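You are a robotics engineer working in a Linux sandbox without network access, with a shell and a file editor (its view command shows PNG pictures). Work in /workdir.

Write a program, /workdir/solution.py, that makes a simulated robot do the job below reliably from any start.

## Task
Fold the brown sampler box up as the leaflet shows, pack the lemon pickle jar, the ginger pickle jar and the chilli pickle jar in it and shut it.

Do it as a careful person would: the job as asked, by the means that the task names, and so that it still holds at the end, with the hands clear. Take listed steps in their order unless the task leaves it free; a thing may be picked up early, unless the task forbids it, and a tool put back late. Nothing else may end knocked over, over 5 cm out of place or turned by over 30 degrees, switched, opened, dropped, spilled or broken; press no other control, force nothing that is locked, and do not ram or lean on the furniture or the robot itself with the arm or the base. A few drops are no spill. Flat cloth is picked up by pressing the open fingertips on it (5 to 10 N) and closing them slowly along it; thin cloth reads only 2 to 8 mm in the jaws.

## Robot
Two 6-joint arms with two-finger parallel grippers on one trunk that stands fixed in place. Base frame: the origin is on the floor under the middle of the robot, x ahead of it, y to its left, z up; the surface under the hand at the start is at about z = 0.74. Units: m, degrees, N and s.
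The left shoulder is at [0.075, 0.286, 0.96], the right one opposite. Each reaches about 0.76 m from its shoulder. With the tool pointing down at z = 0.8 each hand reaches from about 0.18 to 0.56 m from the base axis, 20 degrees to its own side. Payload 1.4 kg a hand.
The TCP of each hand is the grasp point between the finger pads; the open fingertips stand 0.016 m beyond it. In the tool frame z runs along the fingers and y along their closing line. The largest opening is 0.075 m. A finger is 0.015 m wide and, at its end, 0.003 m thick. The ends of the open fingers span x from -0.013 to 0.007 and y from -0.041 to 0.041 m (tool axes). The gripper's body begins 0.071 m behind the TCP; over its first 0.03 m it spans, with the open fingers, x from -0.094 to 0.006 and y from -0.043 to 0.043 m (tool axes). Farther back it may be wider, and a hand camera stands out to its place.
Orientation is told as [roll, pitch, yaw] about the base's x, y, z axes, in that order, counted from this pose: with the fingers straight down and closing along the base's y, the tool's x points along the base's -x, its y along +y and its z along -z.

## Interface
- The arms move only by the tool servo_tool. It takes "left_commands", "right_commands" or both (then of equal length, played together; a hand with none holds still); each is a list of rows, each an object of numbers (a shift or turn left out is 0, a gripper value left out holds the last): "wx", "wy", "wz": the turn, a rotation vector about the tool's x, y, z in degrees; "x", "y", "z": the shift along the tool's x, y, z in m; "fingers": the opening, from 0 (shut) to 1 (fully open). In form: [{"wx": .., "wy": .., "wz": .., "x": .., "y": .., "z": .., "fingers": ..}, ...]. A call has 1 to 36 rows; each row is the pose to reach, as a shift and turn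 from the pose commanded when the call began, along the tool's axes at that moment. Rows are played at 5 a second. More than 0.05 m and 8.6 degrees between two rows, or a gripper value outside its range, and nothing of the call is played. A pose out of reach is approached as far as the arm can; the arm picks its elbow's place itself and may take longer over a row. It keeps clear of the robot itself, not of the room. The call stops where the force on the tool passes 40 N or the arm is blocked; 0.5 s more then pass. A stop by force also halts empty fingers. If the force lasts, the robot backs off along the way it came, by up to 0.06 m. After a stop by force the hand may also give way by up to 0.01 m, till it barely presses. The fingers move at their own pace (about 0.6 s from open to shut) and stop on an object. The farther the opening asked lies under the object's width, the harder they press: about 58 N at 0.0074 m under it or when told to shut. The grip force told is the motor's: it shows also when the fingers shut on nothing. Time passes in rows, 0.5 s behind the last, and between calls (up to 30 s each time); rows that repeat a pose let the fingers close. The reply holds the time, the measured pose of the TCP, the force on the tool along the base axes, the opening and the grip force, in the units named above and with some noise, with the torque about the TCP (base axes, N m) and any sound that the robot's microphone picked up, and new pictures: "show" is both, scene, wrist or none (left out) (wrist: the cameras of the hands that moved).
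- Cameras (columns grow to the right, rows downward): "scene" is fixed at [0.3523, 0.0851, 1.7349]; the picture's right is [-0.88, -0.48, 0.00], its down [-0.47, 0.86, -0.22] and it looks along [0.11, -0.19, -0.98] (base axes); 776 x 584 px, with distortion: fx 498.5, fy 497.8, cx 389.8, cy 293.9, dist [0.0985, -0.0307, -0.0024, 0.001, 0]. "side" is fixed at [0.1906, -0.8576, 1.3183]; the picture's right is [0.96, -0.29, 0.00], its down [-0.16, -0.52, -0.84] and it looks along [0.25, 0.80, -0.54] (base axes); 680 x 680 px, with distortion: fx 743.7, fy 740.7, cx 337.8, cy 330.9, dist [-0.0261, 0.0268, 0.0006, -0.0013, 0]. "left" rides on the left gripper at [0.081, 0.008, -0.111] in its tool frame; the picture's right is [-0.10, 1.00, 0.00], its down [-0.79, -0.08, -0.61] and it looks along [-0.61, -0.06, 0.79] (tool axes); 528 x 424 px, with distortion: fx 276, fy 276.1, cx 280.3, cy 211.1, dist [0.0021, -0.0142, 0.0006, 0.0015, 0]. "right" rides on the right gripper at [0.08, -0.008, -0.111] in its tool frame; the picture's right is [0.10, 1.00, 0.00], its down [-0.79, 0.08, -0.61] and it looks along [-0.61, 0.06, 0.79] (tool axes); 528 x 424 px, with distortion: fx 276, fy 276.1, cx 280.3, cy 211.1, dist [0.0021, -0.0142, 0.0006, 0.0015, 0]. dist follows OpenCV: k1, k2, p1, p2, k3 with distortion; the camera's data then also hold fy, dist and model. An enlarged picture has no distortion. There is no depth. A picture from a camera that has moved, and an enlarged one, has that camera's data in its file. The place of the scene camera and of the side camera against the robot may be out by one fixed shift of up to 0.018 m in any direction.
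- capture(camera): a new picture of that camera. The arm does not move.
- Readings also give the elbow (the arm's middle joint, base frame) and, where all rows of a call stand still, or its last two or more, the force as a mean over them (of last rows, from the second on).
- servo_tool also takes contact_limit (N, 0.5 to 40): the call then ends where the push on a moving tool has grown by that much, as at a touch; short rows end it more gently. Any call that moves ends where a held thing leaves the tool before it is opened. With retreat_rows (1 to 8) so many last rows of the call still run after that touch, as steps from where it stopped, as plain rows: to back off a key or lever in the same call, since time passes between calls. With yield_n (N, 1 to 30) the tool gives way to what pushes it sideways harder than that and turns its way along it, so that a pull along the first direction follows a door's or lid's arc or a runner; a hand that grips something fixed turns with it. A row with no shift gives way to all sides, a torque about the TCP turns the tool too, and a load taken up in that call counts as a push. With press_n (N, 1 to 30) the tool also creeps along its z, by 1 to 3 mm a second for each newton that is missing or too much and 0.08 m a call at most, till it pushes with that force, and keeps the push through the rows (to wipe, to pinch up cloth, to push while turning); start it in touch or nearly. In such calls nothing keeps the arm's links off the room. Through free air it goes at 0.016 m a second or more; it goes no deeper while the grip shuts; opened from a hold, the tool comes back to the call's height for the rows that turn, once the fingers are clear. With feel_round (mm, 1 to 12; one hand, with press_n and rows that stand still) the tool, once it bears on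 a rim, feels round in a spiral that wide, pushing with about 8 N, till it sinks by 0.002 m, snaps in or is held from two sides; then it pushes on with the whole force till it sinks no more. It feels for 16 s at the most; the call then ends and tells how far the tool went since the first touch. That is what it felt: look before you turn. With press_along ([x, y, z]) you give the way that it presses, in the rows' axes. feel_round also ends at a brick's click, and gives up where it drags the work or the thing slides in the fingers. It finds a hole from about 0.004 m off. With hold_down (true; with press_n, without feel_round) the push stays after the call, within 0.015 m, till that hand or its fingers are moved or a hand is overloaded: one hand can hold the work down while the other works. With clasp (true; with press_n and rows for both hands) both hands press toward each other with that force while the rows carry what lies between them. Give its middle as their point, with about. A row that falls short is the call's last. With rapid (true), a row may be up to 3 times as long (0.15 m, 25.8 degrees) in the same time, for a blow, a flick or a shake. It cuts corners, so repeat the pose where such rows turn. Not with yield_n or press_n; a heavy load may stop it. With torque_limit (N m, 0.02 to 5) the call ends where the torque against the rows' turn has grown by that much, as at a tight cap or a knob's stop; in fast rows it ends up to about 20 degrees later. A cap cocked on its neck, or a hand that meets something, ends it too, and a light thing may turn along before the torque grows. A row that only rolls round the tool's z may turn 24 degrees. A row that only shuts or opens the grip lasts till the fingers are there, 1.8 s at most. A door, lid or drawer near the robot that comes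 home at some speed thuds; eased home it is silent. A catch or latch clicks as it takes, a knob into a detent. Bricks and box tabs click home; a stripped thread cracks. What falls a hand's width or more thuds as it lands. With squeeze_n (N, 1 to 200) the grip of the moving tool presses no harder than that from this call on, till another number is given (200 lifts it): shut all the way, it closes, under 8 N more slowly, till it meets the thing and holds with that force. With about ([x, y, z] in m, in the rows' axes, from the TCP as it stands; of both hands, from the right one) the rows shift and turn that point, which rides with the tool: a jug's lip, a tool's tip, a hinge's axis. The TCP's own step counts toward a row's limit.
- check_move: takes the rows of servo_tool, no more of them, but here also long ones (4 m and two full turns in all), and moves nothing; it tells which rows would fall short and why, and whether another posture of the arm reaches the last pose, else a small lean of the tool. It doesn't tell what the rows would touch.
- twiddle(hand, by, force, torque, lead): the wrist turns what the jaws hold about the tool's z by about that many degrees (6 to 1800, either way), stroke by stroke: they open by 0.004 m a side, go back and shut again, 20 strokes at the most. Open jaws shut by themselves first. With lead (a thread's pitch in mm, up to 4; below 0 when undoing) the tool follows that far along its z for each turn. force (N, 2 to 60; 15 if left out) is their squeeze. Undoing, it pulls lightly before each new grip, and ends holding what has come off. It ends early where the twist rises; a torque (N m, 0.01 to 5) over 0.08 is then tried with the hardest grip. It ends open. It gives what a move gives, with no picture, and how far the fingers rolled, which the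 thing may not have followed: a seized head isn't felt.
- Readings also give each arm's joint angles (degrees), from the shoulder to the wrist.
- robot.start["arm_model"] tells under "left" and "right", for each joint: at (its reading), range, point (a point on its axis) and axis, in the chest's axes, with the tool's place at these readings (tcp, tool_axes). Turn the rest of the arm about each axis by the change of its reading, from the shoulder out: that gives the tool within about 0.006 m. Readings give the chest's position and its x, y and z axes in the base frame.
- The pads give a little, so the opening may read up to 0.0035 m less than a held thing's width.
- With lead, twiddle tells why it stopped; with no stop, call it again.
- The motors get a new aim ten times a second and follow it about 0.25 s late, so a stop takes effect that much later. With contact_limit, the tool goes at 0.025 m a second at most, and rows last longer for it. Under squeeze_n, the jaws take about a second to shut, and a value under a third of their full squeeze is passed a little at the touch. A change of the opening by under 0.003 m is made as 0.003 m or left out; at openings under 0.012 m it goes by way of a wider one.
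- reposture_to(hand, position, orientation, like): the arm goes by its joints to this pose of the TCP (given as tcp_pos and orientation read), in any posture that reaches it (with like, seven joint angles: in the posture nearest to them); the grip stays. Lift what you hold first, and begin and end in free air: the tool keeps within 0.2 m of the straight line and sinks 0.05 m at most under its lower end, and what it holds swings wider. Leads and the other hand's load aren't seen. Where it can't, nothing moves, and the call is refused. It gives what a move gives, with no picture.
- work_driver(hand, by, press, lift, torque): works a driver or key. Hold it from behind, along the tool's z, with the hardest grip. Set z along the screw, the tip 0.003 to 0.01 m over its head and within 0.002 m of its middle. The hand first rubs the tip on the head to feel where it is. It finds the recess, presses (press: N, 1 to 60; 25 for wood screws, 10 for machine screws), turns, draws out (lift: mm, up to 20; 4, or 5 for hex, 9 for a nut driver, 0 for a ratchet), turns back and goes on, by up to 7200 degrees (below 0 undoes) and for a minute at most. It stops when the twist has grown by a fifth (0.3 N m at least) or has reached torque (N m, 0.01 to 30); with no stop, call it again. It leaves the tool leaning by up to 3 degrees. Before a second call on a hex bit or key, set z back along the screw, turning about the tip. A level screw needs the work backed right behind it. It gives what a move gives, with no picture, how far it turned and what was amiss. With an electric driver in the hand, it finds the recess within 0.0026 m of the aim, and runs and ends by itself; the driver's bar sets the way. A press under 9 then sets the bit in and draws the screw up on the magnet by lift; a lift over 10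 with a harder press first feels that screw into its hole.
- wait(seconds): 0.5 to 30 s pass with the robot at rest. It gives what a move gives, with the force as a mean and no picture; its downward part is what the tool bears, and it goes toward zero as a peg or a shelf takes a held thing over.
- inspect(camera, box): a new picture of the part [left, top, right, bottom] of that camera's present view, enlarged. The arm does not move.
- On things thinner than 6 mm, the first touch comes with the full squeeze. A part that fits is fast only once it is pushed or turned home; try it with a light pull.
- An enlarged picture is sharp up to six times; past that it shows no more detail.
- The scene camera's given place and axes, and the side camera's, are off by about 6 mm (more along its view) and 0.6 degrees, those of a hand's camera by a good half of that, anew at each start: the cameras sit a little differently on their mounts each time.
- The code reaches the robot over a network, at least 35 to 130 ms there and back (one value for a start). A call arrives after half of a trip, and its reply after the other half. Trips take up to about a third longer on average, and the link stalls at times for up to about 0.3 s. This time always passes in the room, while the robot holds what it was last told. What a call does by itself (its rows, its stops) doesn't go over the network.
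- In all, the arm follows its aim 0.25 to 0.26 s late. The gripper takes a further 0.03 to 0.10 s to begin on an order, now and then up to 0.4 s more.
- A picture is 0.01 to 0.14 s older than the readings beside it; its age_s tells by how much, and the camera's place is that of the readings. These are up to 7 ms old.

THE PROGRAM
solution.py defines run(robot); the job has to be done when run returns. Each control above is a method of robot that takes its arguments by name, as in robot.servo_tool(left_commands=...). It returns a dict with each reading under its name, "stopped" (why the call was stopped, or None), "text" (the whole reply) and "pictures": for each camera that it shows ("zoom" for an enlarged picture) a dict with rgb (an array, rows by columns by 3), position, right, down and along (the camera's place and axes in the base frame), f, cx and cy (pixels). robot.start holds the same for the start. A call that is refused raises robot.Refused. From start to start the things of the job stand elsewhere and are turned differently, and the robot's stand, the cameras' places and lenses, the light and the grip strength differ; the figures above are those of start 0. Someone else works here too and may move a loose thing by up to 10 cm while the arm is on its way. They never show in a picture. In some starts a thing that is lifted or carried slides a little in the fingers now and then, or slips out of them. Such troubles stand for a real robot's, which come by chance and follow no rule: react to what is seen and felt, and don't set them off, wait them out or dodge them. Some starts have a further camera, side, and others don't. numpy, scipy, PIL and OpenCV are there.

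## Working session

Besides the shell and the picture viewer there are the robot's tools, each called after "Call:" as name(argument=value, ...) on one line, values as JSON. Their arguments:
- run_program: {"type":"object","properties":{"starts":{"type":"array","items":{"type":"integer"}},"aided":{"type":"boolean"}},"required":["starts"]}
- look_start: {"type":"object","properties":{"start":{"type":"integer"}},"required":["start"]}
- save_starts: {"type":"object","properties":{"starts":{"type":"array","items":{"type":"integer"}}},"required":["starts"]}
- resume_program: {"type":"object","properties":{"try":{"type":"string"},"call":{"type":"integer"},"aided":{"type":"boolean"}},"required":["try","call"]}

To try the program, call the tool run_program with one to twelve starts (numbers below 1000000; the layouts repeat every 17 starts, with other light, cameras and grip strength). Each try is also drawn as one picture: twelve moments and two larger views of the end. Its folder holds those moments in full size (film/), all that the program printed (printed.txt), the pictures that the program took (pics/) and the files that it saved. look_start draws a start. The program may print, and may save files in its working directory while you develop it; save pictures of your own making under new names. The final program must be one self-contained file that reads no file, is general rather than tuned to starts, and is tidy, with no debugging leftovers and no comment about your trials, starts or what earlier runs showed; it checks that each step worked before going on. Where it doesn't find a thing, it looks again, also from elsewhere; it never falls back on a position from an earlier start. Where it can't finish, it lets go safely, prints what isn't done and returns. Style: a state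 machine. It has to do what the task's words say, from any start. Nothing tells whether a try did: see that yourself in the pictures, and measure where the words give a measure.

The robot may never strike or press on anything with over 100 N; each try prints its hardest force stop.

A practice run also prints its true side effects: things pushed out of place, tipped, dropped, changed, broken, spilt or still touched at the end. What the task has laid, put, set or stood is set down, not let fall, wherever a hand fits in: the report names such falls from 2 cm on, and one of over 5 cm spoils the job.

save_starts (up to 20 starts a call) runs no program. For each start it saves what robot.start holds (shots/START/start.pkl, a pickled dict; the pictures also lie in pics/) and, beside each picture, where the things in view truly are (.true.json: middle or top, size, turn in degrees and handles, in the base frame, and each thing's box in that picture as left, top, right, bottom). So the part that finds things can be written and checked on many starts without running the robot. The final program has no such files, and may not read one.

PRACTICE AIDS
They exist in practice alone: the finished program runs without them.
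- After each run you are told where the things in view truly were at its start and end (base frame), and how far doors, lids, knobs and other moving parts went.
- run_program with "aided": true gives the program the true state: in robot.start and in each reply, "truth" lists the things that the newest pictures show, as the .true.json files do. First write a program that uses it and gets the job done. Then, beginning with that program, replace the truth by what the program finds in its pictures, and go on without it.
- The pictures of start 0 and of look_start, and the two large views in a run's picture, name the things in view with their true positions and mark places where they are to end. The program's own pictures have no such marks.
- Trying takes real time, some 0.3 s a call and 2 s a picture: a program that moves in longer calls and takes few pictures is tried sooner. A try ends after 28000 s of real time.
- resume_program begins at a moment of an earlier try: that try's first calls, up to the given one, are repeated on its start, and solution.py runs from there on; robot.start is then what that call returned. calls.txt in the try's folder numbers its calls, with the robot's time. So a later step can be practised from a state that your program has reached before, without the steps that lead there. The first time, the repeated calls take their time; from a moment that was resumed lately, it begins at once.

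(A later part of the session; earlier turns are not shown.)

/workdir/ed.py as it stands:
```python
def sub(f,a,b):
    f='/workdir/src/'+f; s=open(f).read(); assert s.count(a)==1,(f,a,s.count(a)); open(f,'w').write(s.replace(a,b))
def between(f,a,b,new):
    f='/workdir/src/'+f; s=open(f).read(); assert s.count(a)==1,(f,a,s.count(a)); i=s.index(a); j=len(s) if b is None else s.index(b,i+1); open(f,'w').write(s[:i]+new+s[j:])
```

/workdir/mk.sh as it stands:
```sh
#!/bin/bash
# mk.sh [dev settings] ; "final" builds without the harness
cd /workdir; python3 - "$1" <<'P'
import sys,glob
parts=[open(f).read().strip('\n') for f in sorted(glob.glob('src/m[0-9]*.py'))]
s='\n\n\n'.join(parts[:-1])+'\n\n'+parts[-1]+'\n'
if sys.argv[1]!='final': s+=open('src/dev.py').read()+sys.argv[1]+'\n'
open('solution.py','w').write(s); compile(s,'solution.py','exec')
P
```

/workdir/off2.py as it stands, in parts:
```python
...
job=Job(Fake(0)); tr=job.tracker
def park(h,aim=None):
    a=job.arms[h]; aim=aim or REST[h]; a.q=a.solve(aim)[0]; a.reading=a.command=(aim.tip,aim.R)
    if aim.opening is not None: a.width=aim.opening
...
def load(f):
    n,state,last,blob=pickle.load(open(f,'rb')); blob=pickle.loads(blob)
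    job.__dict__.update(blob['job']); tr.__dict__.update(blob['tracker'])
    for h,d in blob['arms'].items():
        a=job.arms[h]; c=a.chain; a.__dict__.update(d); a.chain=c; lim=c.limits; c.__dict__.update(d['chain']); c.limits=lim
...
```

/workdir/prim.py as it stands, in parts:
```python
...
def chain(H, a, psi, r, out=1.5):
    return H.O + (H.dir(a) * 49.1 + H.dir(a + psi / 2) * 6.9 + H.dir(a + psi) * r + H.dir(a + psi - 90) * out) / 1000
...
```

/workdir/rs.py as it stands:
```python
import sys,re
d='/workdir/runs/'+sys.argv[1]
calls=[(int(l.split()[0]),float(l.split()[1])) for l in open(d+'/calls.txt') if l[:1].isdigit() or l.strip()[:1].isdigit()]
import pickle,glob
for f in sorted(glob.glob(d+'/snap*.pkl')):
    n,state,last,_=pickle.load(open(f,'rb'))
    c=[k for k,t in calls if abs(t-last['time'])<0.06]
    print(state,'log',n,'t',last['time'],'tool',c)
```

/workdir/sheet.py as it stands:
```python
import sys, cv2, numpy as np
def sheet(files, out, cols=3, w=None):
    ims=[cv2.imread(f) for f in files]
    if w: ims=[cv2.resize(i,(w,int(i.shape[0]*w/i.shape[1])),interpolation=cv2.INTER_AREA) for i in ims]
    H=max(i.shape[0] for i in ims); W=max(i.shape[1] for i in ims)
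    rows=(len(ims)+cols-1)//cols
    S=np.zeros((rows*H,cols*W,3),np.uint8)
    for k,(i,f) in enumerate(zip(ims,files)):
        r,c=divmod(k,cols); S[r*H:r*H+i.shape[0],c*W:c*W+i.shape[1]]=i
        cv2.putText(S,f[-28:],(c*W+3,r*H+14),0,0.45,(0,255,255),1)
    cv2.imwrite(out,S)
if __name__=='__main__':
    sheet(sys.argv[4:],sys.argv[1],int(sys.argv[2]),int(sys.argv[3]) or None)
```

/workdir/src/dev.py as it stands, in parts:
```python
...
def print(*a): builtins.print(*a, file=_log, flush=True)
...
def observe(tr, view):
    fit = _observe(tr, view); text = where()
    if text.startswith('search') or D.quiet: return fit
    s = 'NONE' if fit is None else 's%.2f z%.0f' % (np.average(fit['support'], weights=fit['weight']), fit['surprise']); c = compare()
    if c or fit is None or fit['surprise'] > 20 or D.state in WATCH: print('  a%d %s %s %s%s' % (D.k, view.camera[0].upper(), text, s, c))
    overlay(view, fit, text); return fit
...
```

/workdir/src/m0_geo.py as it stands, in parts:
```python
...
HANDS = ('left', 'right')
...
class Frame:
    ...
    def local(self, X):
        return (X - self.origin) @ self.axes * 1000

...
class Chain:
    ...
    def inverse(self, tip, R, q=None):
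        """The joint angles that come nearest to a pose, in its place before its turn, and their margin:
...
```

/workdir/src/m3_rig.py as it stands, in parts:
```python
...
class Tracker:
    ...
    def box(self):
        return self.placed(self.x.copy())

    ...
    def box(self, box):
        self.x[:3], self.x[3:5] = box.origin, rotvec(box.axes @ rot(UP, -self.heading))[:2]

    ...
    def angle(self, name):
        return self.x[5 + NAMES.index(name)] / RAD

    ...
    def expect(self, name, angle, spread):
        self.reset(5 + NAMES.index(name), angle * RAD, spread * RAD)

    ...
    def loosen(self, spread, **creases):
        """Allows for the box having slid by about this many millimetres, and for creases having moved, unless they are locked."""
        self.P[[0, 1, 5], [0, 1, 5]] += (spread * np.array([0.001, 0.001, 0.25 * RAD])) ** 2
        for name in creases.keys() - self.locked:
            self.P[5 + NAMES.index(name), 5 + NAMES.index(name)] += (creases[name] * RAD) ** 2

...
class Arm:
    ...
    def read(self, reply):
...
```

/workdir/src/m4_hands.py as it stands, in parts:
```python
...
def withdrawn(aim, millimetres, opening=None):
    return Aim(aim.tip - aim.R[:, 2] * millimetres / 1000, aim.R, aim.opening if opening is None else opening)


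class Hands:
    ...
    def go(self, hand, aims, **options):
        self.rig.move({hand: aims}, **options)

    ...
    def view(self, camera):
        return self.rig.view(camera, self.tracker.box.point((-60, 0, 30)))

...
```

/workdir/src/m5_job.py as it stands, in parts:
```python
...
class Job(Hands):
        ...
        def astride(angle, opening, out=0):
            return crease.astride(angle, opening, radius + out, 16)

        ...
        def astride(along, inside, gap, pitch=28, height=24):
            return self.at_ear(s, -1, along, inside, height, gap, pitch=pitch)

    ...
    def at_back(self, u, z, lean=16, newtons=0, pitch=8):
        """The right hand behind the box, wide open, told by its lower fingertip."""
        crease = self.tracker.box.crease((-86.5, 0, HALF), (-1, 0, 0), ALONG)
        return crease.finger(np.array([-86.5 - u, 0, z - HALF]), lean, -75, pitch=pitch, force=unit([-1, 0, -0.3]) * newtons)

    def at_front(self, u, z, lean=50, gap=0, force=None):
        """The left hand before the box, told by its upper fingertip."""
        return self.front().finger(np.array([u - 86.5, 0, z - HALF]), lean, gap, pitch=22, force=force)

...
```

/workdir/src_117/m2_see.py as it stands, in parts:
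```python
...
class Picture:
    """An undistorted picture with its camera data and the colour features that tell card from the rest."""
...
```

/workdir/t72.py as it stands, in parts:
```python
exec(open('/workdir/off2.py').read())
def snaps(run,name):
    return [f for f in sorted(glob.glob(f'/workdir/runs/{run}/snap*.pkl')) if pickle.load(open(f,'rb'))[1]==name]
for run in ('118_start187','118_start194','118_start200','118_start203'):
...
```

View /workdir/v/a.png

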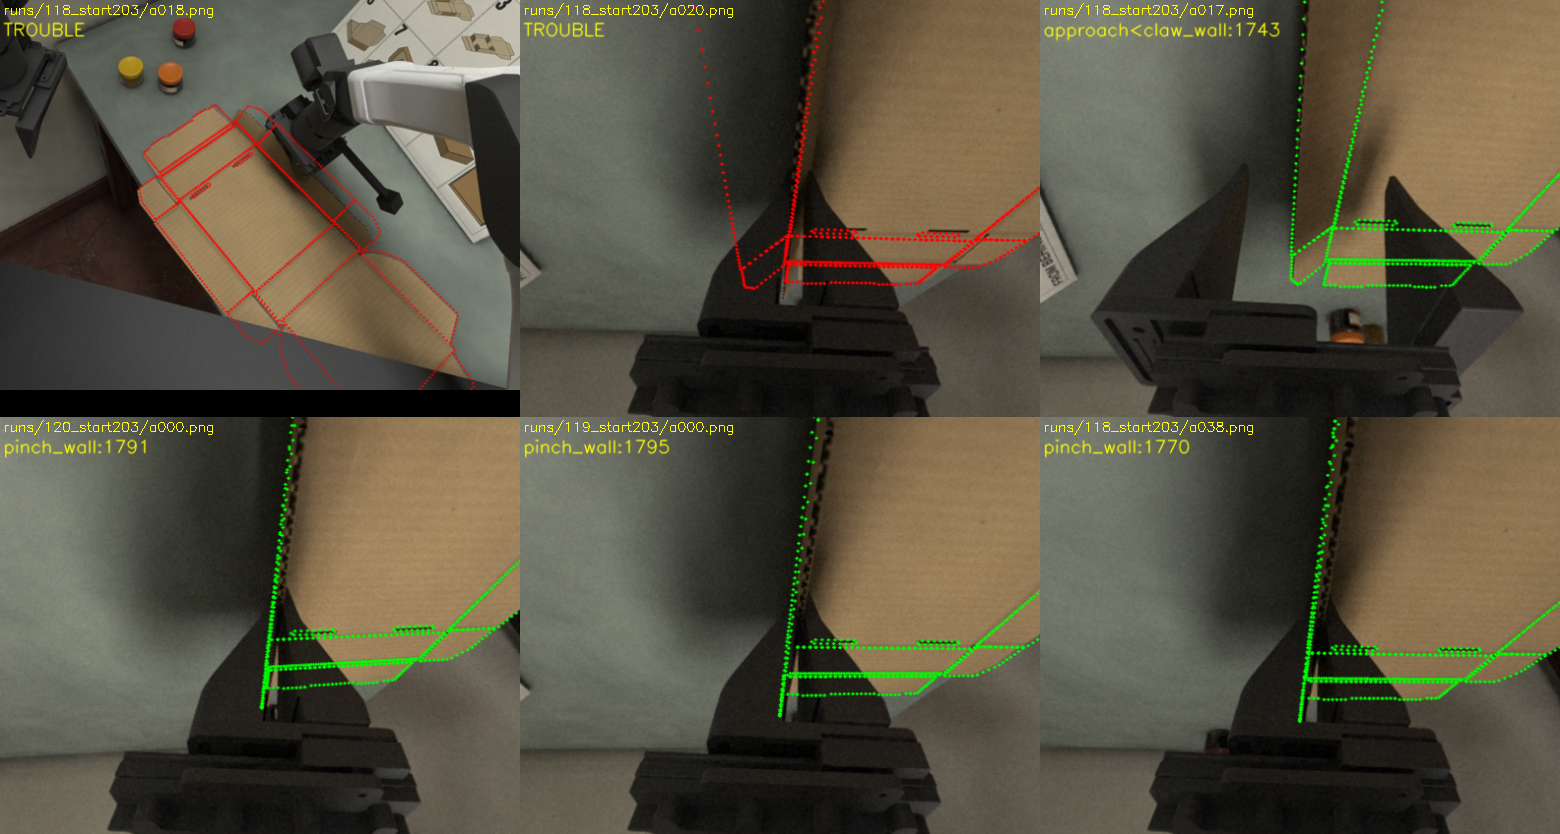

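```bash
cd /workdir && ls runs/123_start206/film; python3 sheet.py v/a.png 3 500 runs/123_start206/a12[1345].png runs/123_start206/a12[78].png
```

```text
00_0s.png
01_31s.png
02_55s.png
03_85s.png
04_134s.png
05_213s.png
06_283s.png
07_412s.png
08_572s.png
09_673s.png
10_710s.png
11_780s.png
```

View /workdir/v/a.png

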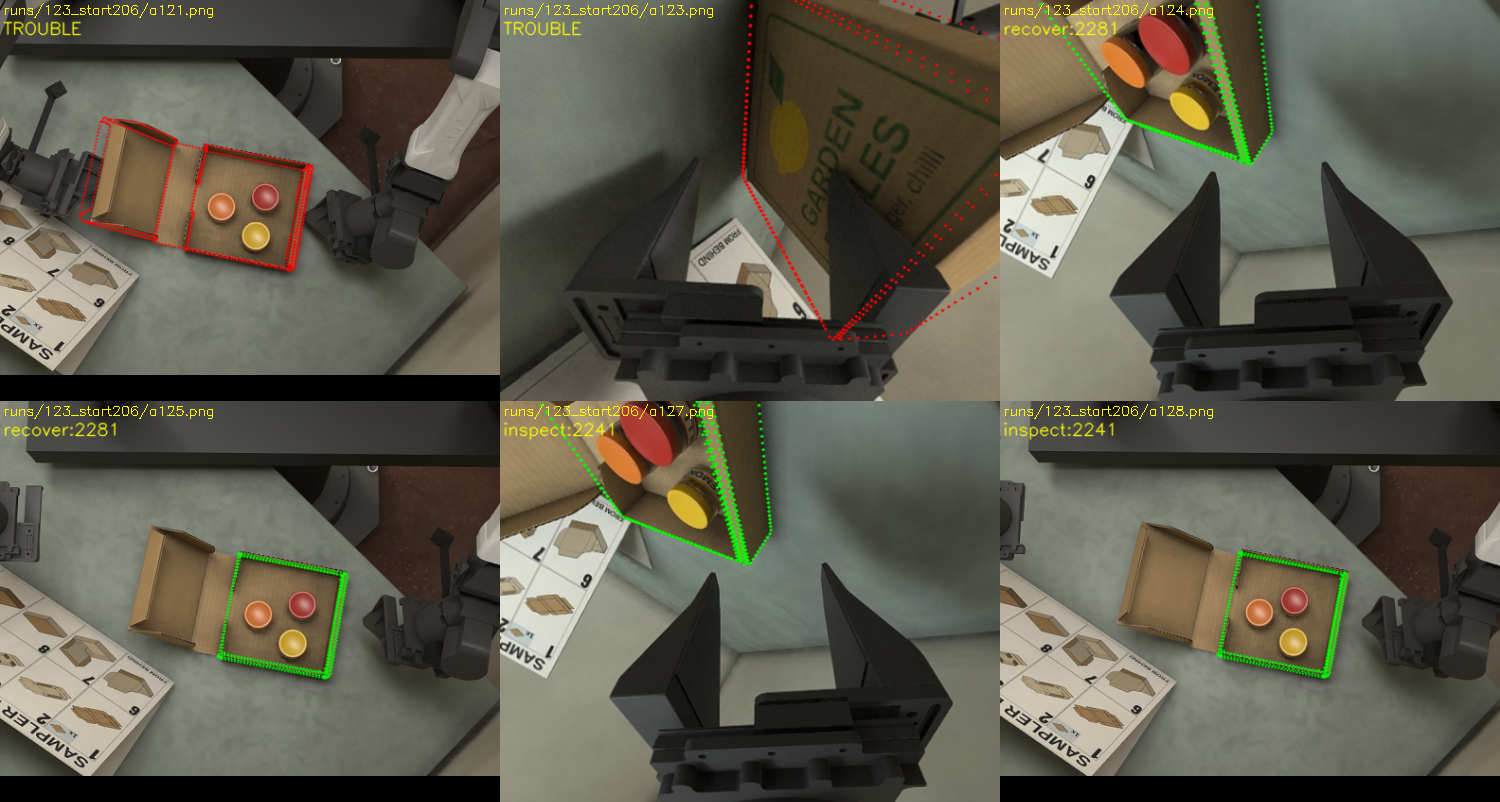

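```bash
cd /workdir && sed -n '/== flap/,/== recover/p' runs/123_start219/log.txt | cut -c1-200; grep " flap\|<flap\|tuck_flap\|lower_lid" runs/123_start219/trace.txt | head -24 | cut -c1-120; echo; sed -n '/== flap/,/== recover/p' runs/123_start205/log.txt | cut -c1-200;
```

```text
== flap call 268 t634 cpu142
  a100 SL carry<flap:2124 0:18.6/0.52 15:18.7/0.53 bac=19+2 box(391 -27 74 t1)
  a102 R approach<flap:2126 0:13.2/0.88 lid=50+0
   ! flap:2130 right hand OOR: row 22 (row 22: the arm would meet the robot's body; short by 0.005 m and 2.0 degrees)
  a103 SR flap:2135 0:21.9/0.83 lid=36+0 fla=64+3 box(390 -30 74 t1)
== pack call 284 t668 cpu147
  a105 S place_box:2146 0:23.3/0.79 top=77-0
  a109 SL set_down<pack:2170 0:21.9/0.69 bac=16+1 NBea=89-6
== pack call 301 t701 cpu157
  a115 L pick<pack:2169 NONE
  a116 SL set_down<pack:2170 0:28.1/0.75 Fwi=95-0
  a118 L release_jar<set_down:1527 s0.82 z3 NBea=89-3
== pack call 317 t727 cpu162
  a121 R look_out<look_at_jar:1470 NONE
  a122 R pick<pack:2169 NONE
  a125 R release_jar<set_down:1527 s0.69 z5 NBea=89-0
== pack call 333 t754 cpu167
== lower_lid call 336 t764 cpu171
  a129 R approach<lower_lid:2189 0:9.8/0.98 err(-0 2 -0.7)
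  a130 LS lower_lid:2198 0:22.4/0.81 [bac 87] [lid 70] bac=86+2 lid=70-0 fla=64-2 box(394 -21 74 t0) err(-1 -0 -0.1)
== tuck_flap call 347 t782 cpu175
  a132 LS tuck_flap:2217 0:25.4/0.67 [bac 61] [lid 53] [fla 70] bac=56+5 lid=58-5 fla=49+21 FBea=88-0 Fwi=93-5 Nwi=90+6 box(397 -24 72 t0)
TROUBLE the flap did not go in [('tuck_flap', 2218)]
  a134-136 
tuck_flap: the flap did not go in
== recover call 355 t794 cpu179
271 carry<flap:2124 l tip[52. 51. 15.] F[-1. -2.  1.] |3| w8.4 g53
276 flap:2127 r tip[-200.   25.  186.] F[ 0. -0.  0.] |0| w12.0 g0
277 pinch<flap:2129 r tip[-201.   25.  186.] F[0. 2. 0.] |2| w2.2 g53
278 flap:2130 r tip[-265.   23.   86.] F[ 1.  0. -0.] |2| w2.2 g53
279 flap:2132 r tip[-206.   50.  225.] F[-2.  1. -1.] |3| w30.0 g0
284 let_go<flap:2138 l tip[86. 25. 86.] F[ 2.  0. -3.] |3| w27.6 g0
339 lower_lid:2186 l tip[88.  1. 43.] F[ 2. -1. -0.] |3| w0.0 g40
342 lower_lid:2190 r tip[-106.    1.   63.] F[ 1.  1. -4.] |4| w74.9 g0
343 lower_lid:2193 l tip[84.  1. 45.] F[ 8. -2.  0.] |9| w0.0 g41
343 lower_lid:2193 r tip[-79.   1.  70.] F[-12.   2.   7.] |14| w74.9 g0
344 lower_lid:2195 r tip[-57.   1.  55.] F[-9.  3.  2.] |10| w74.9 g0
345 lower_lid:2196 l tip[134.   0.  59.] F[-0.  1. -2.] |2| w0.0 g41
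348 tuck_flap:2211 l tip[ 56. -10.  90.] F[14.  5. 20.] |25| w23.8 g0
349 tuck_flap:2213 l tip[76.  1. 54.] F[ 3.  2. 17.] |17| w61.4 g0
350 tuck_flap:2214 l tip[141.   1. 106.] F[-0. -2. -2.] |3| w60.2 g0
350 tuck_flap:2214 r tip[-105.   15.  121.] F[ 2. -2. -2.] |3| w74.9 g0
369 lower_lid:2186 l tip[88. -1. 43.] F[ 1. -4. -1.] |4| w0.0 g41
372 lower_lid:2190 r tip[-107.    0.   63.] F[ 0.  1. -4.] |4| w74.9 g0
373 lower_lid:2193 l tip[84.  1. 46.] F[7. 5. 1.] |9| w0.0 g41
373 lower_lid:2193 r tip[-78.   1.  71.] F[-11.  -1.   7.] |13| w74.9 g0
374 lower_lid:2195 r tip[-57.   1.  54.] F[-6.  2. -1.] |7| w74.9 g0
375 lower_lid:2196 l tip[136.  -0.  58.] F[-1.  1.  0.] |2| w0.0 g41
378 tuck_flap:2211 l tip[127.   8.  71.] F[-1.  4.  1.] |4| w50.9 g0
397 lower_lid:2186 l tip[88.  0. 44.] F[ 1. -3. -1.] |3| w0.0 g36

== flap call 273 t644 cpu141
  a99 SL carry<flap:2124 0:20.5/0.66 15:20.5/0.66 bac=22+2 box(396 -29 76 t0)
  a101 R approach<flap:2126 0:13.2/0.88 lid=49+0
  a102 SR flap:2135 0:5.2/0.56 15:6.0/0.70 lid=39+2 fla=69+1 box(396 -32 76 t0) err(3 2 -0.9)
== pack call 288 t678 cpu148
  a104 S place_box:2146 0:20.8/0.82 top=77+0 bac=12-1 fla=69+4
  a107 L pick<pack:2169 NONE
== pack call 305 t714 cpu161
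  a115 SL set_down<pack:2170 0:26.6/0.72 FBea=88-2 NBea=88+1
== pack call 321 t746 cpu172
  a118 S place_box:2146 0:21.1/0.83 lid=39-1
  a121 L pick<pack:2169 NONE
  a122 SL set_down<pack:2170 0:27.7/0.64 15:27.7/0.64
== pack call 337 t775 cpu178
== lower_lid call 340 t779 cpu180
  a127 L approach<lower_lid:2185 0:11.7/0.89 NBea=88-2
  a128 R approach<lower_lid:2189 0:10.2/0.98 fla=69-0
  a129 LS lower_lid:2198 0:16.6/0.79 [bac 83] [lid 64] bac=86-3 lid=68-4 fla=68-20 box(399 -23 77 t0) err(-2 3 -0.1)
TROUBLE the wings did not go in [('lower_lid', 2199)]
  a131-133 
lower_lid: the wings did not go in
== recover call 354 t796 cpu183
```

```bash
cd /workdir && for r in runs/11[78]_start* runs/123_start*; do echo "$(basename $r) L$(( ${r##*start} % 17 )) $(grep -m1 'tuck_flap.* l tip' $r/trace.txt | cut -d' ' -f3- | tr -s ' ') | $(grep -m1 'LS lower_lid' $r/log.txt | sed 's/.*lower_lid:[0-9]* //' | cut -c1-110)"; done; python3 sheet.py v/a.png 3 500 runs/123_start219/a13[0-4].png runs/123_start205/a129.png
```

```text
117_start171 L1 l tip[ 55. -12. 90.] F[16. 4. 21.] |27| w23.7 g0 | 0:21.1/0.81 [bac 82] [lid 72] bac=86-4 lid=68+4 box(400 -16 76 t0)
117_start174 L4  | 
117_start175 L5 l tip[63. -1. 67.] F[4. 0. 2.] |4| w24.2 g2 | 0:23.5/0.83 [bac 86] [lid 72] bac=86+0 lid=72+1 fla=68+1 NBea=91-4 box(412 -25 81 t0) err(-9 1 -0.6)
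117_start178 L8 l tip[61. -0. 68.] F[ 3. -0. 1.] |3| w23.8 g1 | 0:26.6/0.85 [bac 85] [lid 69] bac=84+1 lid=69-0 Nwi=95+0 box(400 -16 78 t0) err(-1 -3 -1.3)
117_start180 L10 l tip[61. 0. 67.] F[3. 1. 2.] |4| w24.1 g2 | 0:23.2/0.85 [bac 85] [lid 70] bac=85+0 lid=69+1 FBea=91-4 Nwi=92-0 box(395 -12 76 t0) err(4 -6 -0.4)
117_start182 L12 l tip[64. -3. 69.] F[2. 0. 3.] |4| w24.0 g0 | 0:25.1/0.84 [bac 87] [lid 70] bac=86+0 lid=69+0 FBea=90-4 box(396 -24 75 t0)
117_start183 L13  | 
117_start186 L16  | 
118_start187 L0 l tip[62. -0. 69.] F[3. 1. 1.] |4| w23.9 g1 | 0:22.2/0.77 [bac 86] [lid 68] bac=85+1 lid=69-1 box(395 -24 77 t0) err(2 2 -0.1)
118_start190 L3 l tip[64. -1. 68.] F[4. 2. 2.] |5| w23.8 g2 | 0:14.0/0.72 [bac 85] [lid 69] bac=85+0 lid=69-1 box(395 -17 73 t0) err(-1 -2 0.3)
118_start191 L4 l tip[62. -0. 68.] F[5. 4. 3.] |7| w23.9 g1 | 0:23.7/0.86 [bac 86] [lid 68] bac=85+1 lid=70-2 box(407 -21 80 t0) err(-2 0 -0.9)
118_start193 L6 l tip[62. -2. 71.] F[3. 0. 2.] |4| w24.8 g1 | 0:24.6/0.85 [bac 86] [lid 70] bac=86+0 lid=69+1 box(399 -17 76 t0) err(0 -1 -0.1)
118_start194 L7 l tip[64. -1. 68.] F[2. 0. 2.] |3| w23.9 g1 | 0:23.6/0.85 [bac 87] [lid 68] bac=86+2 lid=69-1 fla=68-2 box(399 -22 76 t0)
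118_start196 L9  | 
118_start200 L13 l tip[ 61. -10. 84.] F[14. 5. 19.] |24| w24.0 g0 | 0:19.7/0.83 [bac 85] [lid 68] bac=86-0 lid=68-0 fla=68+0 box(399 -23 76 t0) err(-0 2 -0.6)
118_start203 L16  | 
123_start205 L1 l tip[64. -2. 68.] F[4. 0. 1.] |4| w24.4 g1 | 0:16.6/0.79 [bac 83] [lid 64] bac=86-3 lid=68-4 fla=68-20 box(399 -23 77 t0) err(-2 3 -0.1)
123_start206 L2  | 
123_start213 L9 l tip[63. -1. 68.] F[4. 1. 2.] |4| w25.0 g1 | 0:17.1/0.81 [bac 86] [lid 68] bac=85+1 lid=70-2 fla=68-3 box(399 -17 77 t0) err(-1 -1 -0.3)
123_start215 L11 l tip[62. -2. 69.] F[2. 0. 2.] |3| w24.4 g0 | 0:24.7/0.85 [bac 85] [lid 68] bac=86-0 lid=69-1 fla=68+1 box(399 -19 76 t0) err(0 2 -0.5)
123_start216 L12 l tip[62. -1. 70.] F[ 2. -0. 2.] |3| w24.4 g1 | 0:14.0/0.87 [bac 85] [lid 65] bac=85-0 lid=67-2 NBea=90-2 box(397 -18 76 t0)
123_start218 L14 l tip[62. -0. 67.] F[3. 4. 3.] |6| w25.7 g1 | 0:25.0/0.82 [bac 85] [lid 70] bac=84+1 lid=69+1 fla=69+1 NBea=90-2 box(403 -20 80 t0) err(1 -2 -0.5)
123_start219 L15 l tip[ 56. -10. 90.] F[14. 5. 20.] |25| w23.8 g0 | 0:22.4/0.81 [bac 87] [lid 70] bac=86+2 lid=70-0 fla=64-2 box(394 -21 74 t0) err(-1 -0 -0.1)
123_start220 L16  | 
```

View /workdir/v/a.png

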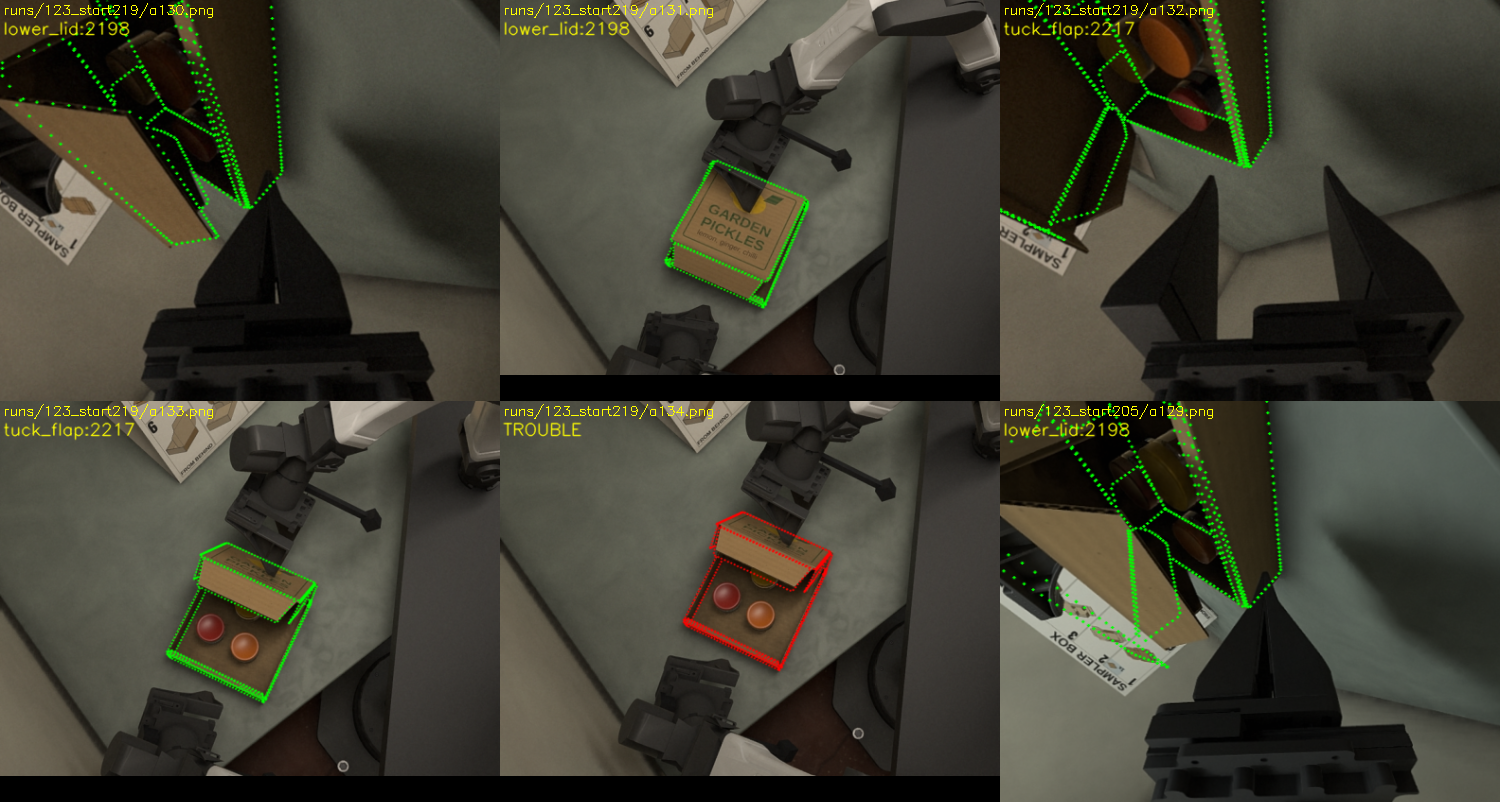

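```bash
cd /workdir && python3 rs.py 123_start219 | sed -n '/flap/,$p' | head -12; cp src/m5_job.py /tmp/m5_keep.py; python3 - <<'E'
exec(open('/workdir/ed.py').read())
between('m5_job.py', "        self.go('left', [self.at_front(135, 90), withdrawn", "        self.go('left', [astride(gape, 90, 0", """        A = [self.at_front(135, 90), withdrawn(astride(gape, flap, 12), 45), astride(gape, flap, 12), astride(gape, flap, 3)] + [astride(*angles) for angles in np.linspace((gape, flap), (20, 118), 8)] + [astride(angle, 118) for angle in (20, 18, 16, 14, 12, 12)]
        for a, b in ((0, 3), (3, 4), (4, 7), (7, 10), (10, 13), (13, 15), (15, 18)): self.go('left', A[a:b]); print('      aim', self.tracker.box.local(A[b - 1].tip), round(A[b - 1].opening))
""")
E
./mk.sh "WATCH={'tuck_flap':'hand'};STOP='press_lid';FROM='tuck_flap';RECOVER=False"; cp /tmp/m5_keep.py src/m5_job.py; sed -n 1,121p src/m1_box.py | grep -n -i "flap\|wing"
```

```text
flap log 268 t 634.0 tool [266]
pack log 284 t 668.3 tool [284]
pack log 301 t 701.1 tool [300, 301]
pack log 317 t 727.1 tool [316, 317]
pack log 333 t 753.5 tool [332]
lower_lid log 336 t 763.8 tool [334]
tuck_flap log 347 t 782.0 tool [345]
recover log 355 t 793.6 tool [350, 351]
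lower_lid log 366 t 817.6 tool [364, 365]
tuck_flap log 377 t 839.0 tool [375, 376]
recover log 381 t 842.0 tool [378]
lower_lid log 394 t 863.8 tool [392, 393]
17:        'flap': ('lid', (-298.4, 0), (-1, 0), mirrored([(-298.4, 71), (-338, 61)])),
25:        panels[side + ' wing'] = ('lid', (0, s * 77), (0, s), out([(-140.4, 77), (-144.4, 89), (-153.4, 99), (-166.4, 108), (-184.4, 117), (-276, 117), (-291, 77)]))
```

Call:
resume_program(try="123_start219", call=345, aided=true)

```text
start 219: the program ran to its end; ended at 797 s after 21 calls; force stops 0; side effects: none; picture: runs/124_start219/film.png
truly, at the start (base frame, m): brown sampler box middle [0.335, -0.186, 0.741], turned 141.0 degrees; lemon pickle jar middle [0.423, 0.05, 0.76], turned 86.0 degrees; brown sampler box inside top [0.334, -0.188, 0.743], turned 141.0 degrees; ginger pickle jar middle [0.6, -0.047, 0.76], turned -135.0 degrees; chilli pickle jar middle [0.476, 0.117, 0.76], turned -77.0 degrees; brown sampler box right front ear middle [0.322, -0.032, 0.741], turned to -0.0 degrees (shut 90.0, open 0.0); brown sampler box back wall middle [0.265, -0.273, 0.741], turned to -0.0 degrees (shut 90.0, open 0.0); brown sampler box right side middle [0.252, -0.12, 0.741], turned to 0.0 degrees (shut 90.0, open 0.0); brown sampler box left side middle [0.418, -0.252, 0.741], turned to 0.0 degrees (shut 90.0, open 0.0); brown sampler box left back ear middle [0.349, -0.339, 0.741], turned to 0.0 degrees (shut 90.0, open 0.0); brown sampler box right back ear middle [0.183, -0.207, 0.741], turned to 0.0 degrees (shut 90.0, open 0.0); brown sampler box wall top middle [0.421, -0.077, 0.741], turned to -0.0 degrees (shut 90.0, open 0.0); brown sampler box inner wall middle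 [0.438, -0.056, 0.741], turned to 0.0 degrees (shut 90.0, open 0.0); brown sampler box front wall middle [0.404, -0.099, 0.741], turned to -0.0 degrees (shut 90.0, open 0.0); brown sampler box lid middle [0.199, -0.356, 0.741], turned to 0.0 degrees (shut 90.0, open 0.0); brown sampler box left lid wing middle [0.272, -0.419, 0.741], turned to 0.0 degrees (shut 90.0, open 0.0)
truly, at the end (base frame, m): brown sampler box middle [0.395, -0.021, 0.741], turned 164.0 degrees; brown sampler box inside top [0.394, -0.023, 0.743], turned 164.0 degrees; ginger pickle jar middle [0.383, 0.008, 0.763], turned -167.0 degrees; brown sampler box wall top middle [0.418, 0.059, 0.791], turned to 76.9 degrees (shut 90.0, open 0.0); brown sampler box front wall middle [0.419, 0.062, 0.766], turned to 89.6 degrees (shut 90.0, open 0.0); brown sampler box inner wall middle [0.417, 0.055, 0.768], turned to 102.0 degrees (shut 90.0, open 0.0); brown sampler box back wall middle [0.37, -0.105, 0.766], turned to 87.5 degrees (shut 90.0, open 0.0); brown sampler box lid flap middle [0.416, 0.051, 0.767], turned to 86.2 degrees (shut 90.0, open 0.0); brown sampler box right back ear middle [0.319, -0.086, 0.766], turned to 89.7 degrees (shut 90.0, open 0.0); brown sampler box right front ear middle [0.368, 0.073, 0.766], turned to 89.6 degrees (shut 90.0, open 0.0); brown sampler box left front ear middle [0.468, 0.044, 0.766], turned to 89.6 degrees (shut 90.0, open 0.0); brown sampler box left back ear middle [0.423, -0.117, 0.766], turned to 89.7 degrees (shut 90.0, open 0.0); brown sampler box lid middle [0.393, -0.028, 0.789], turned to 93.5 degrees (shut 90.0, open 0.0); brown sampler box right lid wing middle [0.319, -0.004, 0.77], turned to 89.9 degrees (shut 90.0, open 0.0); brown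 sampler box right side middle [0.316, 0.002, 0.766], turned to 89.4 degrees (shut 90.0, open 0.0); brown sampler box left lid wing middle [0.466, -0.047, 0.77], turned to 93.2 degrees (shut 90.0, open 0.0)
truly, parts that move: brown sampler box right front ear turns from 90 (shut) to 0 (open) degrees: -0 at the start, -18.3 to 90 on the way, 89.6 at the end; brown sampler box back wall turns from 90 (shut) to 0 (open) degrees: -0 at the start, -1.7 to 90.5 on the way, 87.5 at the end; brown sampler box right side turns from 90 (shut) to 0 (open) degrees: 0 at the start, 0 to 144.3 on the way, 89.4 at the end; brown sampler box left side turns from 90 (shut) to 0 (open) degrees: 0 at the start, 0 to 143.4 on the way, 88.7 at the end; brown sampler box left back ear turns from 90 (shut) to 0 (open) degrees: 0 at the start, -16.3 to 90.7 on the way, 89.7 at the end; brown sampler box right back ear turns from 90 (shut) to 0 (open) degrees: 0 at the start, -18.7 to 99.8 on the way, 89.7 at the end; brown sampler box wall top turns from 90 (shut) to 0 (open) degrees: -0 at the start, -0.4 to 82.1 on the way, 76.9 at the end; brown sampler box inner wall turns from 90 (shut) to 0 (open) degrees: 0 at the start, 0 to 108.6 on the way, 102 at the end
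```

```bash
cd /workdir && cat runs/124_start219/log.txt | cut -c1-200; python3 sheet.py v/a.png 4 400 runs/124_start219/a00[0-7].png
```

```text
resumed 0.0006 /workdir/runs/123_start219/snap347.pkl
== tuck_flap call 347 t782 cpu2
    tuck_flap:2212 l tip[ 59.   1. 115.] F[ 1.  4. -0.] w50.9 g0 a0 fro=90+0 top=77+0 inn=102+0 bac=85+2 lid=70-0 fla=64-2 FBea=90-4 Fwi=94-2 NFea=90+1 NBea=90-2 Nwi=91+5 box(394 -21 74 t0)
      aim [ 60.  -0. 115.] 51
    tuck_flap:2212 l tip[ 59.   1. 107.] F[-1.  0.  3.] w41.8 g0 a1 lid=72-2
      aim [ 59.  -0. 107.] 42
    tuck_flap:2212 l tip[60.  1. 99.] F[ 1. -3.  1.] w35.0 g1 a2 lid=76-7 fla=67-5
      aim [ 57.  -0. 100.] 35
    tuck_flap:2212 l tip[60.  0. 93.] F[ 1. -4. -0.] w30.0 g1 a3 fla=87-25 FFea=90+0
      aim [54. -0. 95.] 29
    tuck_flap:2212 l tip[59. -0. 89.] F[3. 2. 1.] w24.5 g2 a4 fla=104-43
      aim [52. -0. 92.] 25
    tuck_flap:2212 l tip[61. -0. 80.] F[2. 1. 2.] w24.5 g1 a5 lid=81-12
      aim [55. -0. 82.] 25
    tuck_flap:2212 l tip[63. -1. 69.] F[ 4. -2.  1.] w24.5 g1 a6 lid=85-15
      aim [56. -0. 72.] 25
    tuck_flap:2213 l tip[79. -1. 48.] F[-2. -3.  2.] w61.4 g0 a7 bac=88-0 lid=93-24 fla=87-25
    tuck_flap:2214 l tip[141.  -0. 104.] F[-1.  2. -1.] w59.5 g0 a8
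    tuck_flap:2214 r tip[-103.   15.  122.] F[ 2. -1. -2.] w74.9 g0 a9
  a10 LS tuck_flap:2217 0:37.0/0.75 [bac 90] [lid 90] [fla 88] lid=94-3 fla=86+2 FBea=90-8 NBea=90-7
== press_lid call 368 t796 cpu8
END call 368 t796 cpu8
```

View /workdir/v/a.png

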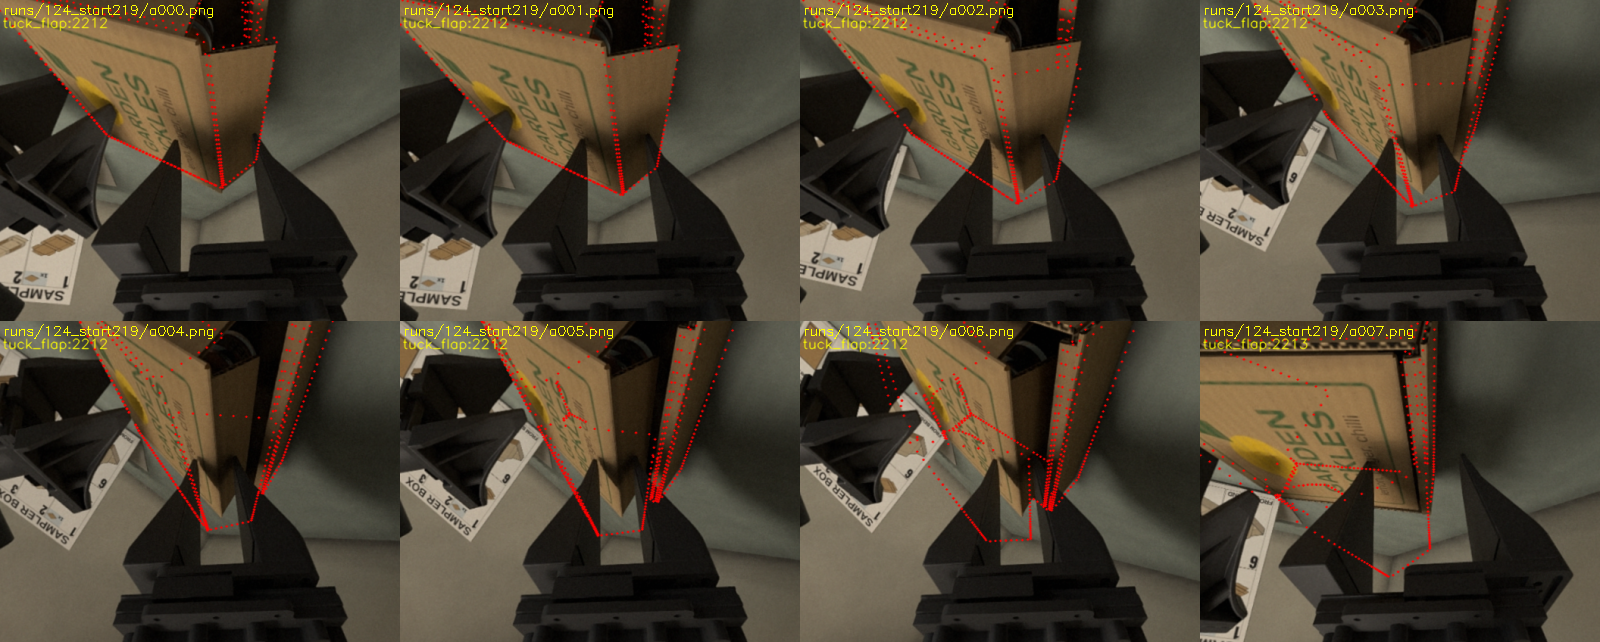

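```bash
cd /workdir && cat t69.py | head -60; ls runs/123_start205/pics | tail -50 | grep json | tr '\n' ' '; cat runs/123_start205/pics/$(ls runs/123_start205/pics | grep left.json | tail -1) | head -c 600; sed -n '/^def fit_outline/,/^def /p' src/m2_see.py
```

```text
import sys,pickle,glob,json,re,os,time
src=sys.argv[1]
exec(''.join(open('/workdir/%s/'%src+f).read()+'\n\n' for f in ('m0_geo.py','m1_box.py','m2_see.py','m3_rig.py','m4_hands.py','m5_job.py')))
from PIL import Image
np.set_printoptions(precision=1,suppress=True,linewidth=200)
lay=pickle.load(open('lay.pkl','rb'))
def data(f):
    j=json.load(open(f[:-4]+'.json')); j['rgb']=np.array(Image.open(f).convert('RGB')); return j
class R:
    Refused=KeyError
    def capture(s,camera): return dict(text='',pictures={camera:s.pic})
for d in sys.argv[2:]:
    d='runs/'+d; r=R(); r.start=dict(pickle.load(open(d+'/snap000.pkl','rb'))[2]); r.start['pictures']={c:data(d+'/pics/000_%s.png'%c) for c in ('left','right','scene')}
    job=Job(r); tr=job.tracker; st=int(d.split('start')[1]); T=np.array(lay[st%17]['box']); out=d[5:]+' L%d'%(st%17)
    for h in HANDS: a=job.arms[h]; a.q=a.solve(REST[h])[0]
    fs=sorted(glob.glob(d+'/pics/*.png'))[3:]; fs=[f for f in fs if not os.path.basename(f).startswith('000')][1:6]
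    tr.put(*T[:3]+(.003,-.003,.5),10); ob=Tracker.observe; got=[]
    def observe(t,v):
        f=ob(t,v); got.append('-' if f is None else '%.2f/%.1f/%.0f'%(f['quality'],f['score'],f['surprise'])); return f
    tr.observe=lambda v:observe(tr,v)
    for f in fs:
        cam=f[:-4].split('_')[-1]; r.pic=data(f); got.clear()
        if cam in HANDS:
            a=job.arms[cam]; p=Picture(r.pic); Rm=p.axes@a.nominal[1].T; a.q=a.chain.inverse(p.position-Rm@a.nominal[0],Rm)[0]; a.width=75
        v=job.rig.view(cam); (tr.calibrate if cam in HANDS and hasattr(tr,'calibrate') else tr.observe)(v); out+=' %s:'%cam[0]+','.join(got)
        if cam in HANDS: a.q=a.solve(REST[cam])[0]
    print(out,'err',(np.array(job.box_place())-T[:3])*(1000,1000,1),*([tr.x[tr.SOURCE[h]][9:12]*(2.8,2.1,2.3) for h in HANDS] if src=='src' else []),flush=True)
367_left.json 369_left.json 373_zoom.json 374_left.json 378_left.json 380_zoom.json 381_scene.json 383_left.json 386_right.json 391_left.json 392_zoom.json 393_zoom.json 394_left.json 395_right.json 405_left.json 406_zoom.json 408_left.json 412_right.json 417_left.json 418_zoom.json 422_left.json 423_zoom.json 426_right.json 433_left.json 434_zoom.json {"position": [0.3286, 0.2001, 0.9145], "right": [0.3021, 0.8349, -0.46], "down": [0.5416, 0.2467, 0.8035], "along": [0.7844, -0.4919, -0.3777], "f": 276.0, "cx": 280.3, "cy": 211.1, "fy": 276.1, "dist": [0.0021, -0.0142, 0.0006, 0.0015, 0], "model": "radial", "age_s": 0.038}def fit_outline(picture, x0, P, outline, score, guess=None):
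    """Updates the state (x0, P) so that a model's outline lies on the picture's edges.

    outline(x) gives a function from the state to points in the camera's axes, the ways along and
    across the edge at each point, their weights and their tags; score rates offsets across the edges."""
    values, vectors = np.linalg.eigh(P)
    L = vectors[:, values > 1e-13] * np.sqrt(values[values > 1e-13])
    z = np.zeros(L.shape[1]) if guess is None else np.linalg.lstsq(L, guess - x0, rcond=None)[0]
    for limit, scatter in ((48, 1.0), (20, 0.3), (7, 0.0)):
        x = x0 + L @ z
        points, along, across, weight, tags = outline(x)
        X = points(x)
        uv = picture.pixels(X)
        keep = (X[:, 2] > 0.03) & (uv > 0).all(1) & (uv < picture.rgb.shape[1::-1]).all(1)
        if keep.sum() < 12:
            return None
        uv, tags = uv[keep], tags[keep]
        along, across = (picture.pixels(X + d / 1000)[keep] - uv for d in (along, across))
        normal = unit(along)[:, ::-1] * [1, -1]
        normal *= np.sign((normal * across).sum(1) + 1e-9)[:, None]
        moved = np.array([picture.pixels(points(x + d)[keep]) - uv for d in np.eye(len(x)) * 1e-5])
        A = (moved * normal).sum(2).T / 1e-5 @ L
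        reach = int(np.clip(3 * np.percentile(np.linalg.norm(A, axis=1), 95) + 4, 7, limit))
        edges, seen = score(picture, uv, normal, tags, reach)
        weight = weight[keep] * np.minimum(1, np.linalg.norm(along, axis=1) * 0.8)
        z, H, support = align(edges, A, z, scatter, weight)
    return dict(x=x0 + L @ z, P=L @ np.linalg.inv(H) @ L.T, surprise=z @ z,
                tags=tags[seen], support=support[seen], weight=weight[seen], uv=uv[seen])


def hand_pieces(opening):
```

```bash
cd /workdir && cat > off3.py <<'E'
exec(open('/workdir/off2.py').read())
from PIL import Image
def data(f):
    j=json.load(open(f[:-4]+'.json')); j['rgb']=np.array(Image.open(f).convert('RGB')); return j
class R_:
    Refused=KeyError
    def capture(s,camera): return dict(text='',pictures={camera:s.pic})
job.rig.robot=R_()
def mkview(f,width=None):
    cam=f[:-4].split('_')[-1].replace('zoom','scene'); job.rig.robot.pic=data(f)
    if cam in HANDS:
        a=job.arms[cam]; p=Picture(job.rig.robot.pic); Rm=p.axes@a.nominal[1].T; a.q=a.chain.inverse(p.position-Rm@a.nominal[0],Rm)[0]
        if width is not None: a.width=width
    return job.rig.view(cam)
def snaps(run,name): return [f for f in sorted(glob.glob(f'/workdir/runs/{run}/snap*.pkl')) if pickle.load(open(f,'rb'))[1]==name]
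def ang(*names): return ' '.join('%s %.0f'%(n,tr.angle(n)) for n in names)
E
cat > t73.py <<'E'
exec(open('/workdir/off3.py').read())
run='123_start205'; load(snaps(run,'lower_lid')[0]); P='/workdir/runs/'+run+'/pics/'
tr.observe(mkview(P+'383_left.png',0)); tr.loosen(1); tr.observe(mkview(P+'386_right.png',75))
park('right',job.at_back(-88,34,56)); views=[mkview(P+'391_left.png',0),mkview(P+'392_zoom.png')]
tr.loosen(6,flap=4); S=tr.state
for order in (views,views[::-1]):
  for back,lid in ((86,69),(72,65),(58,58)):
    tr.state=S; tr.expect('back',back,2); tr.expect('lid',lid,2); out=''
    for v in order:
        f=tr.observe(v); out+=' | %s '%v.camera+('NONE' if f is None else 'sc%.1f q%.2f z%.0f '%(f['score'],f['quality'],f['surprise'])+ang('back','lid','flap'))
    print(back,lid,out)
E
python3 t73.py
```

```text
86 69  | left sc3.1 q0.97 z3 back 87 lid 68 flap 67 | scene sc12.7 q0.91 z6 back 85 lid 69 flap 67
72 65  | left sc2.4 q0.96 z3 back 72 lid 65 flap 70 | scene sc17.6 q0.93 z29 back 83 lid 71 flap 67
58 58  | left sc2.4 q0.96 z3 back 58 lid 58 flap 70 | scene NONE
86 69  | scene sc12.8 q0.91 z4 back 84 lid 70 flap 68 | left sc2.7 q0.91 z3 back 86 lid 69 flap 67
72 65  | scene NONE | left sc2.4 q0.96 z3 back 72 lid 65 flap 70
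58 58  | scene NONE | left sc2.4 q0.96 z3 back 58 lid 58 flap 70
```

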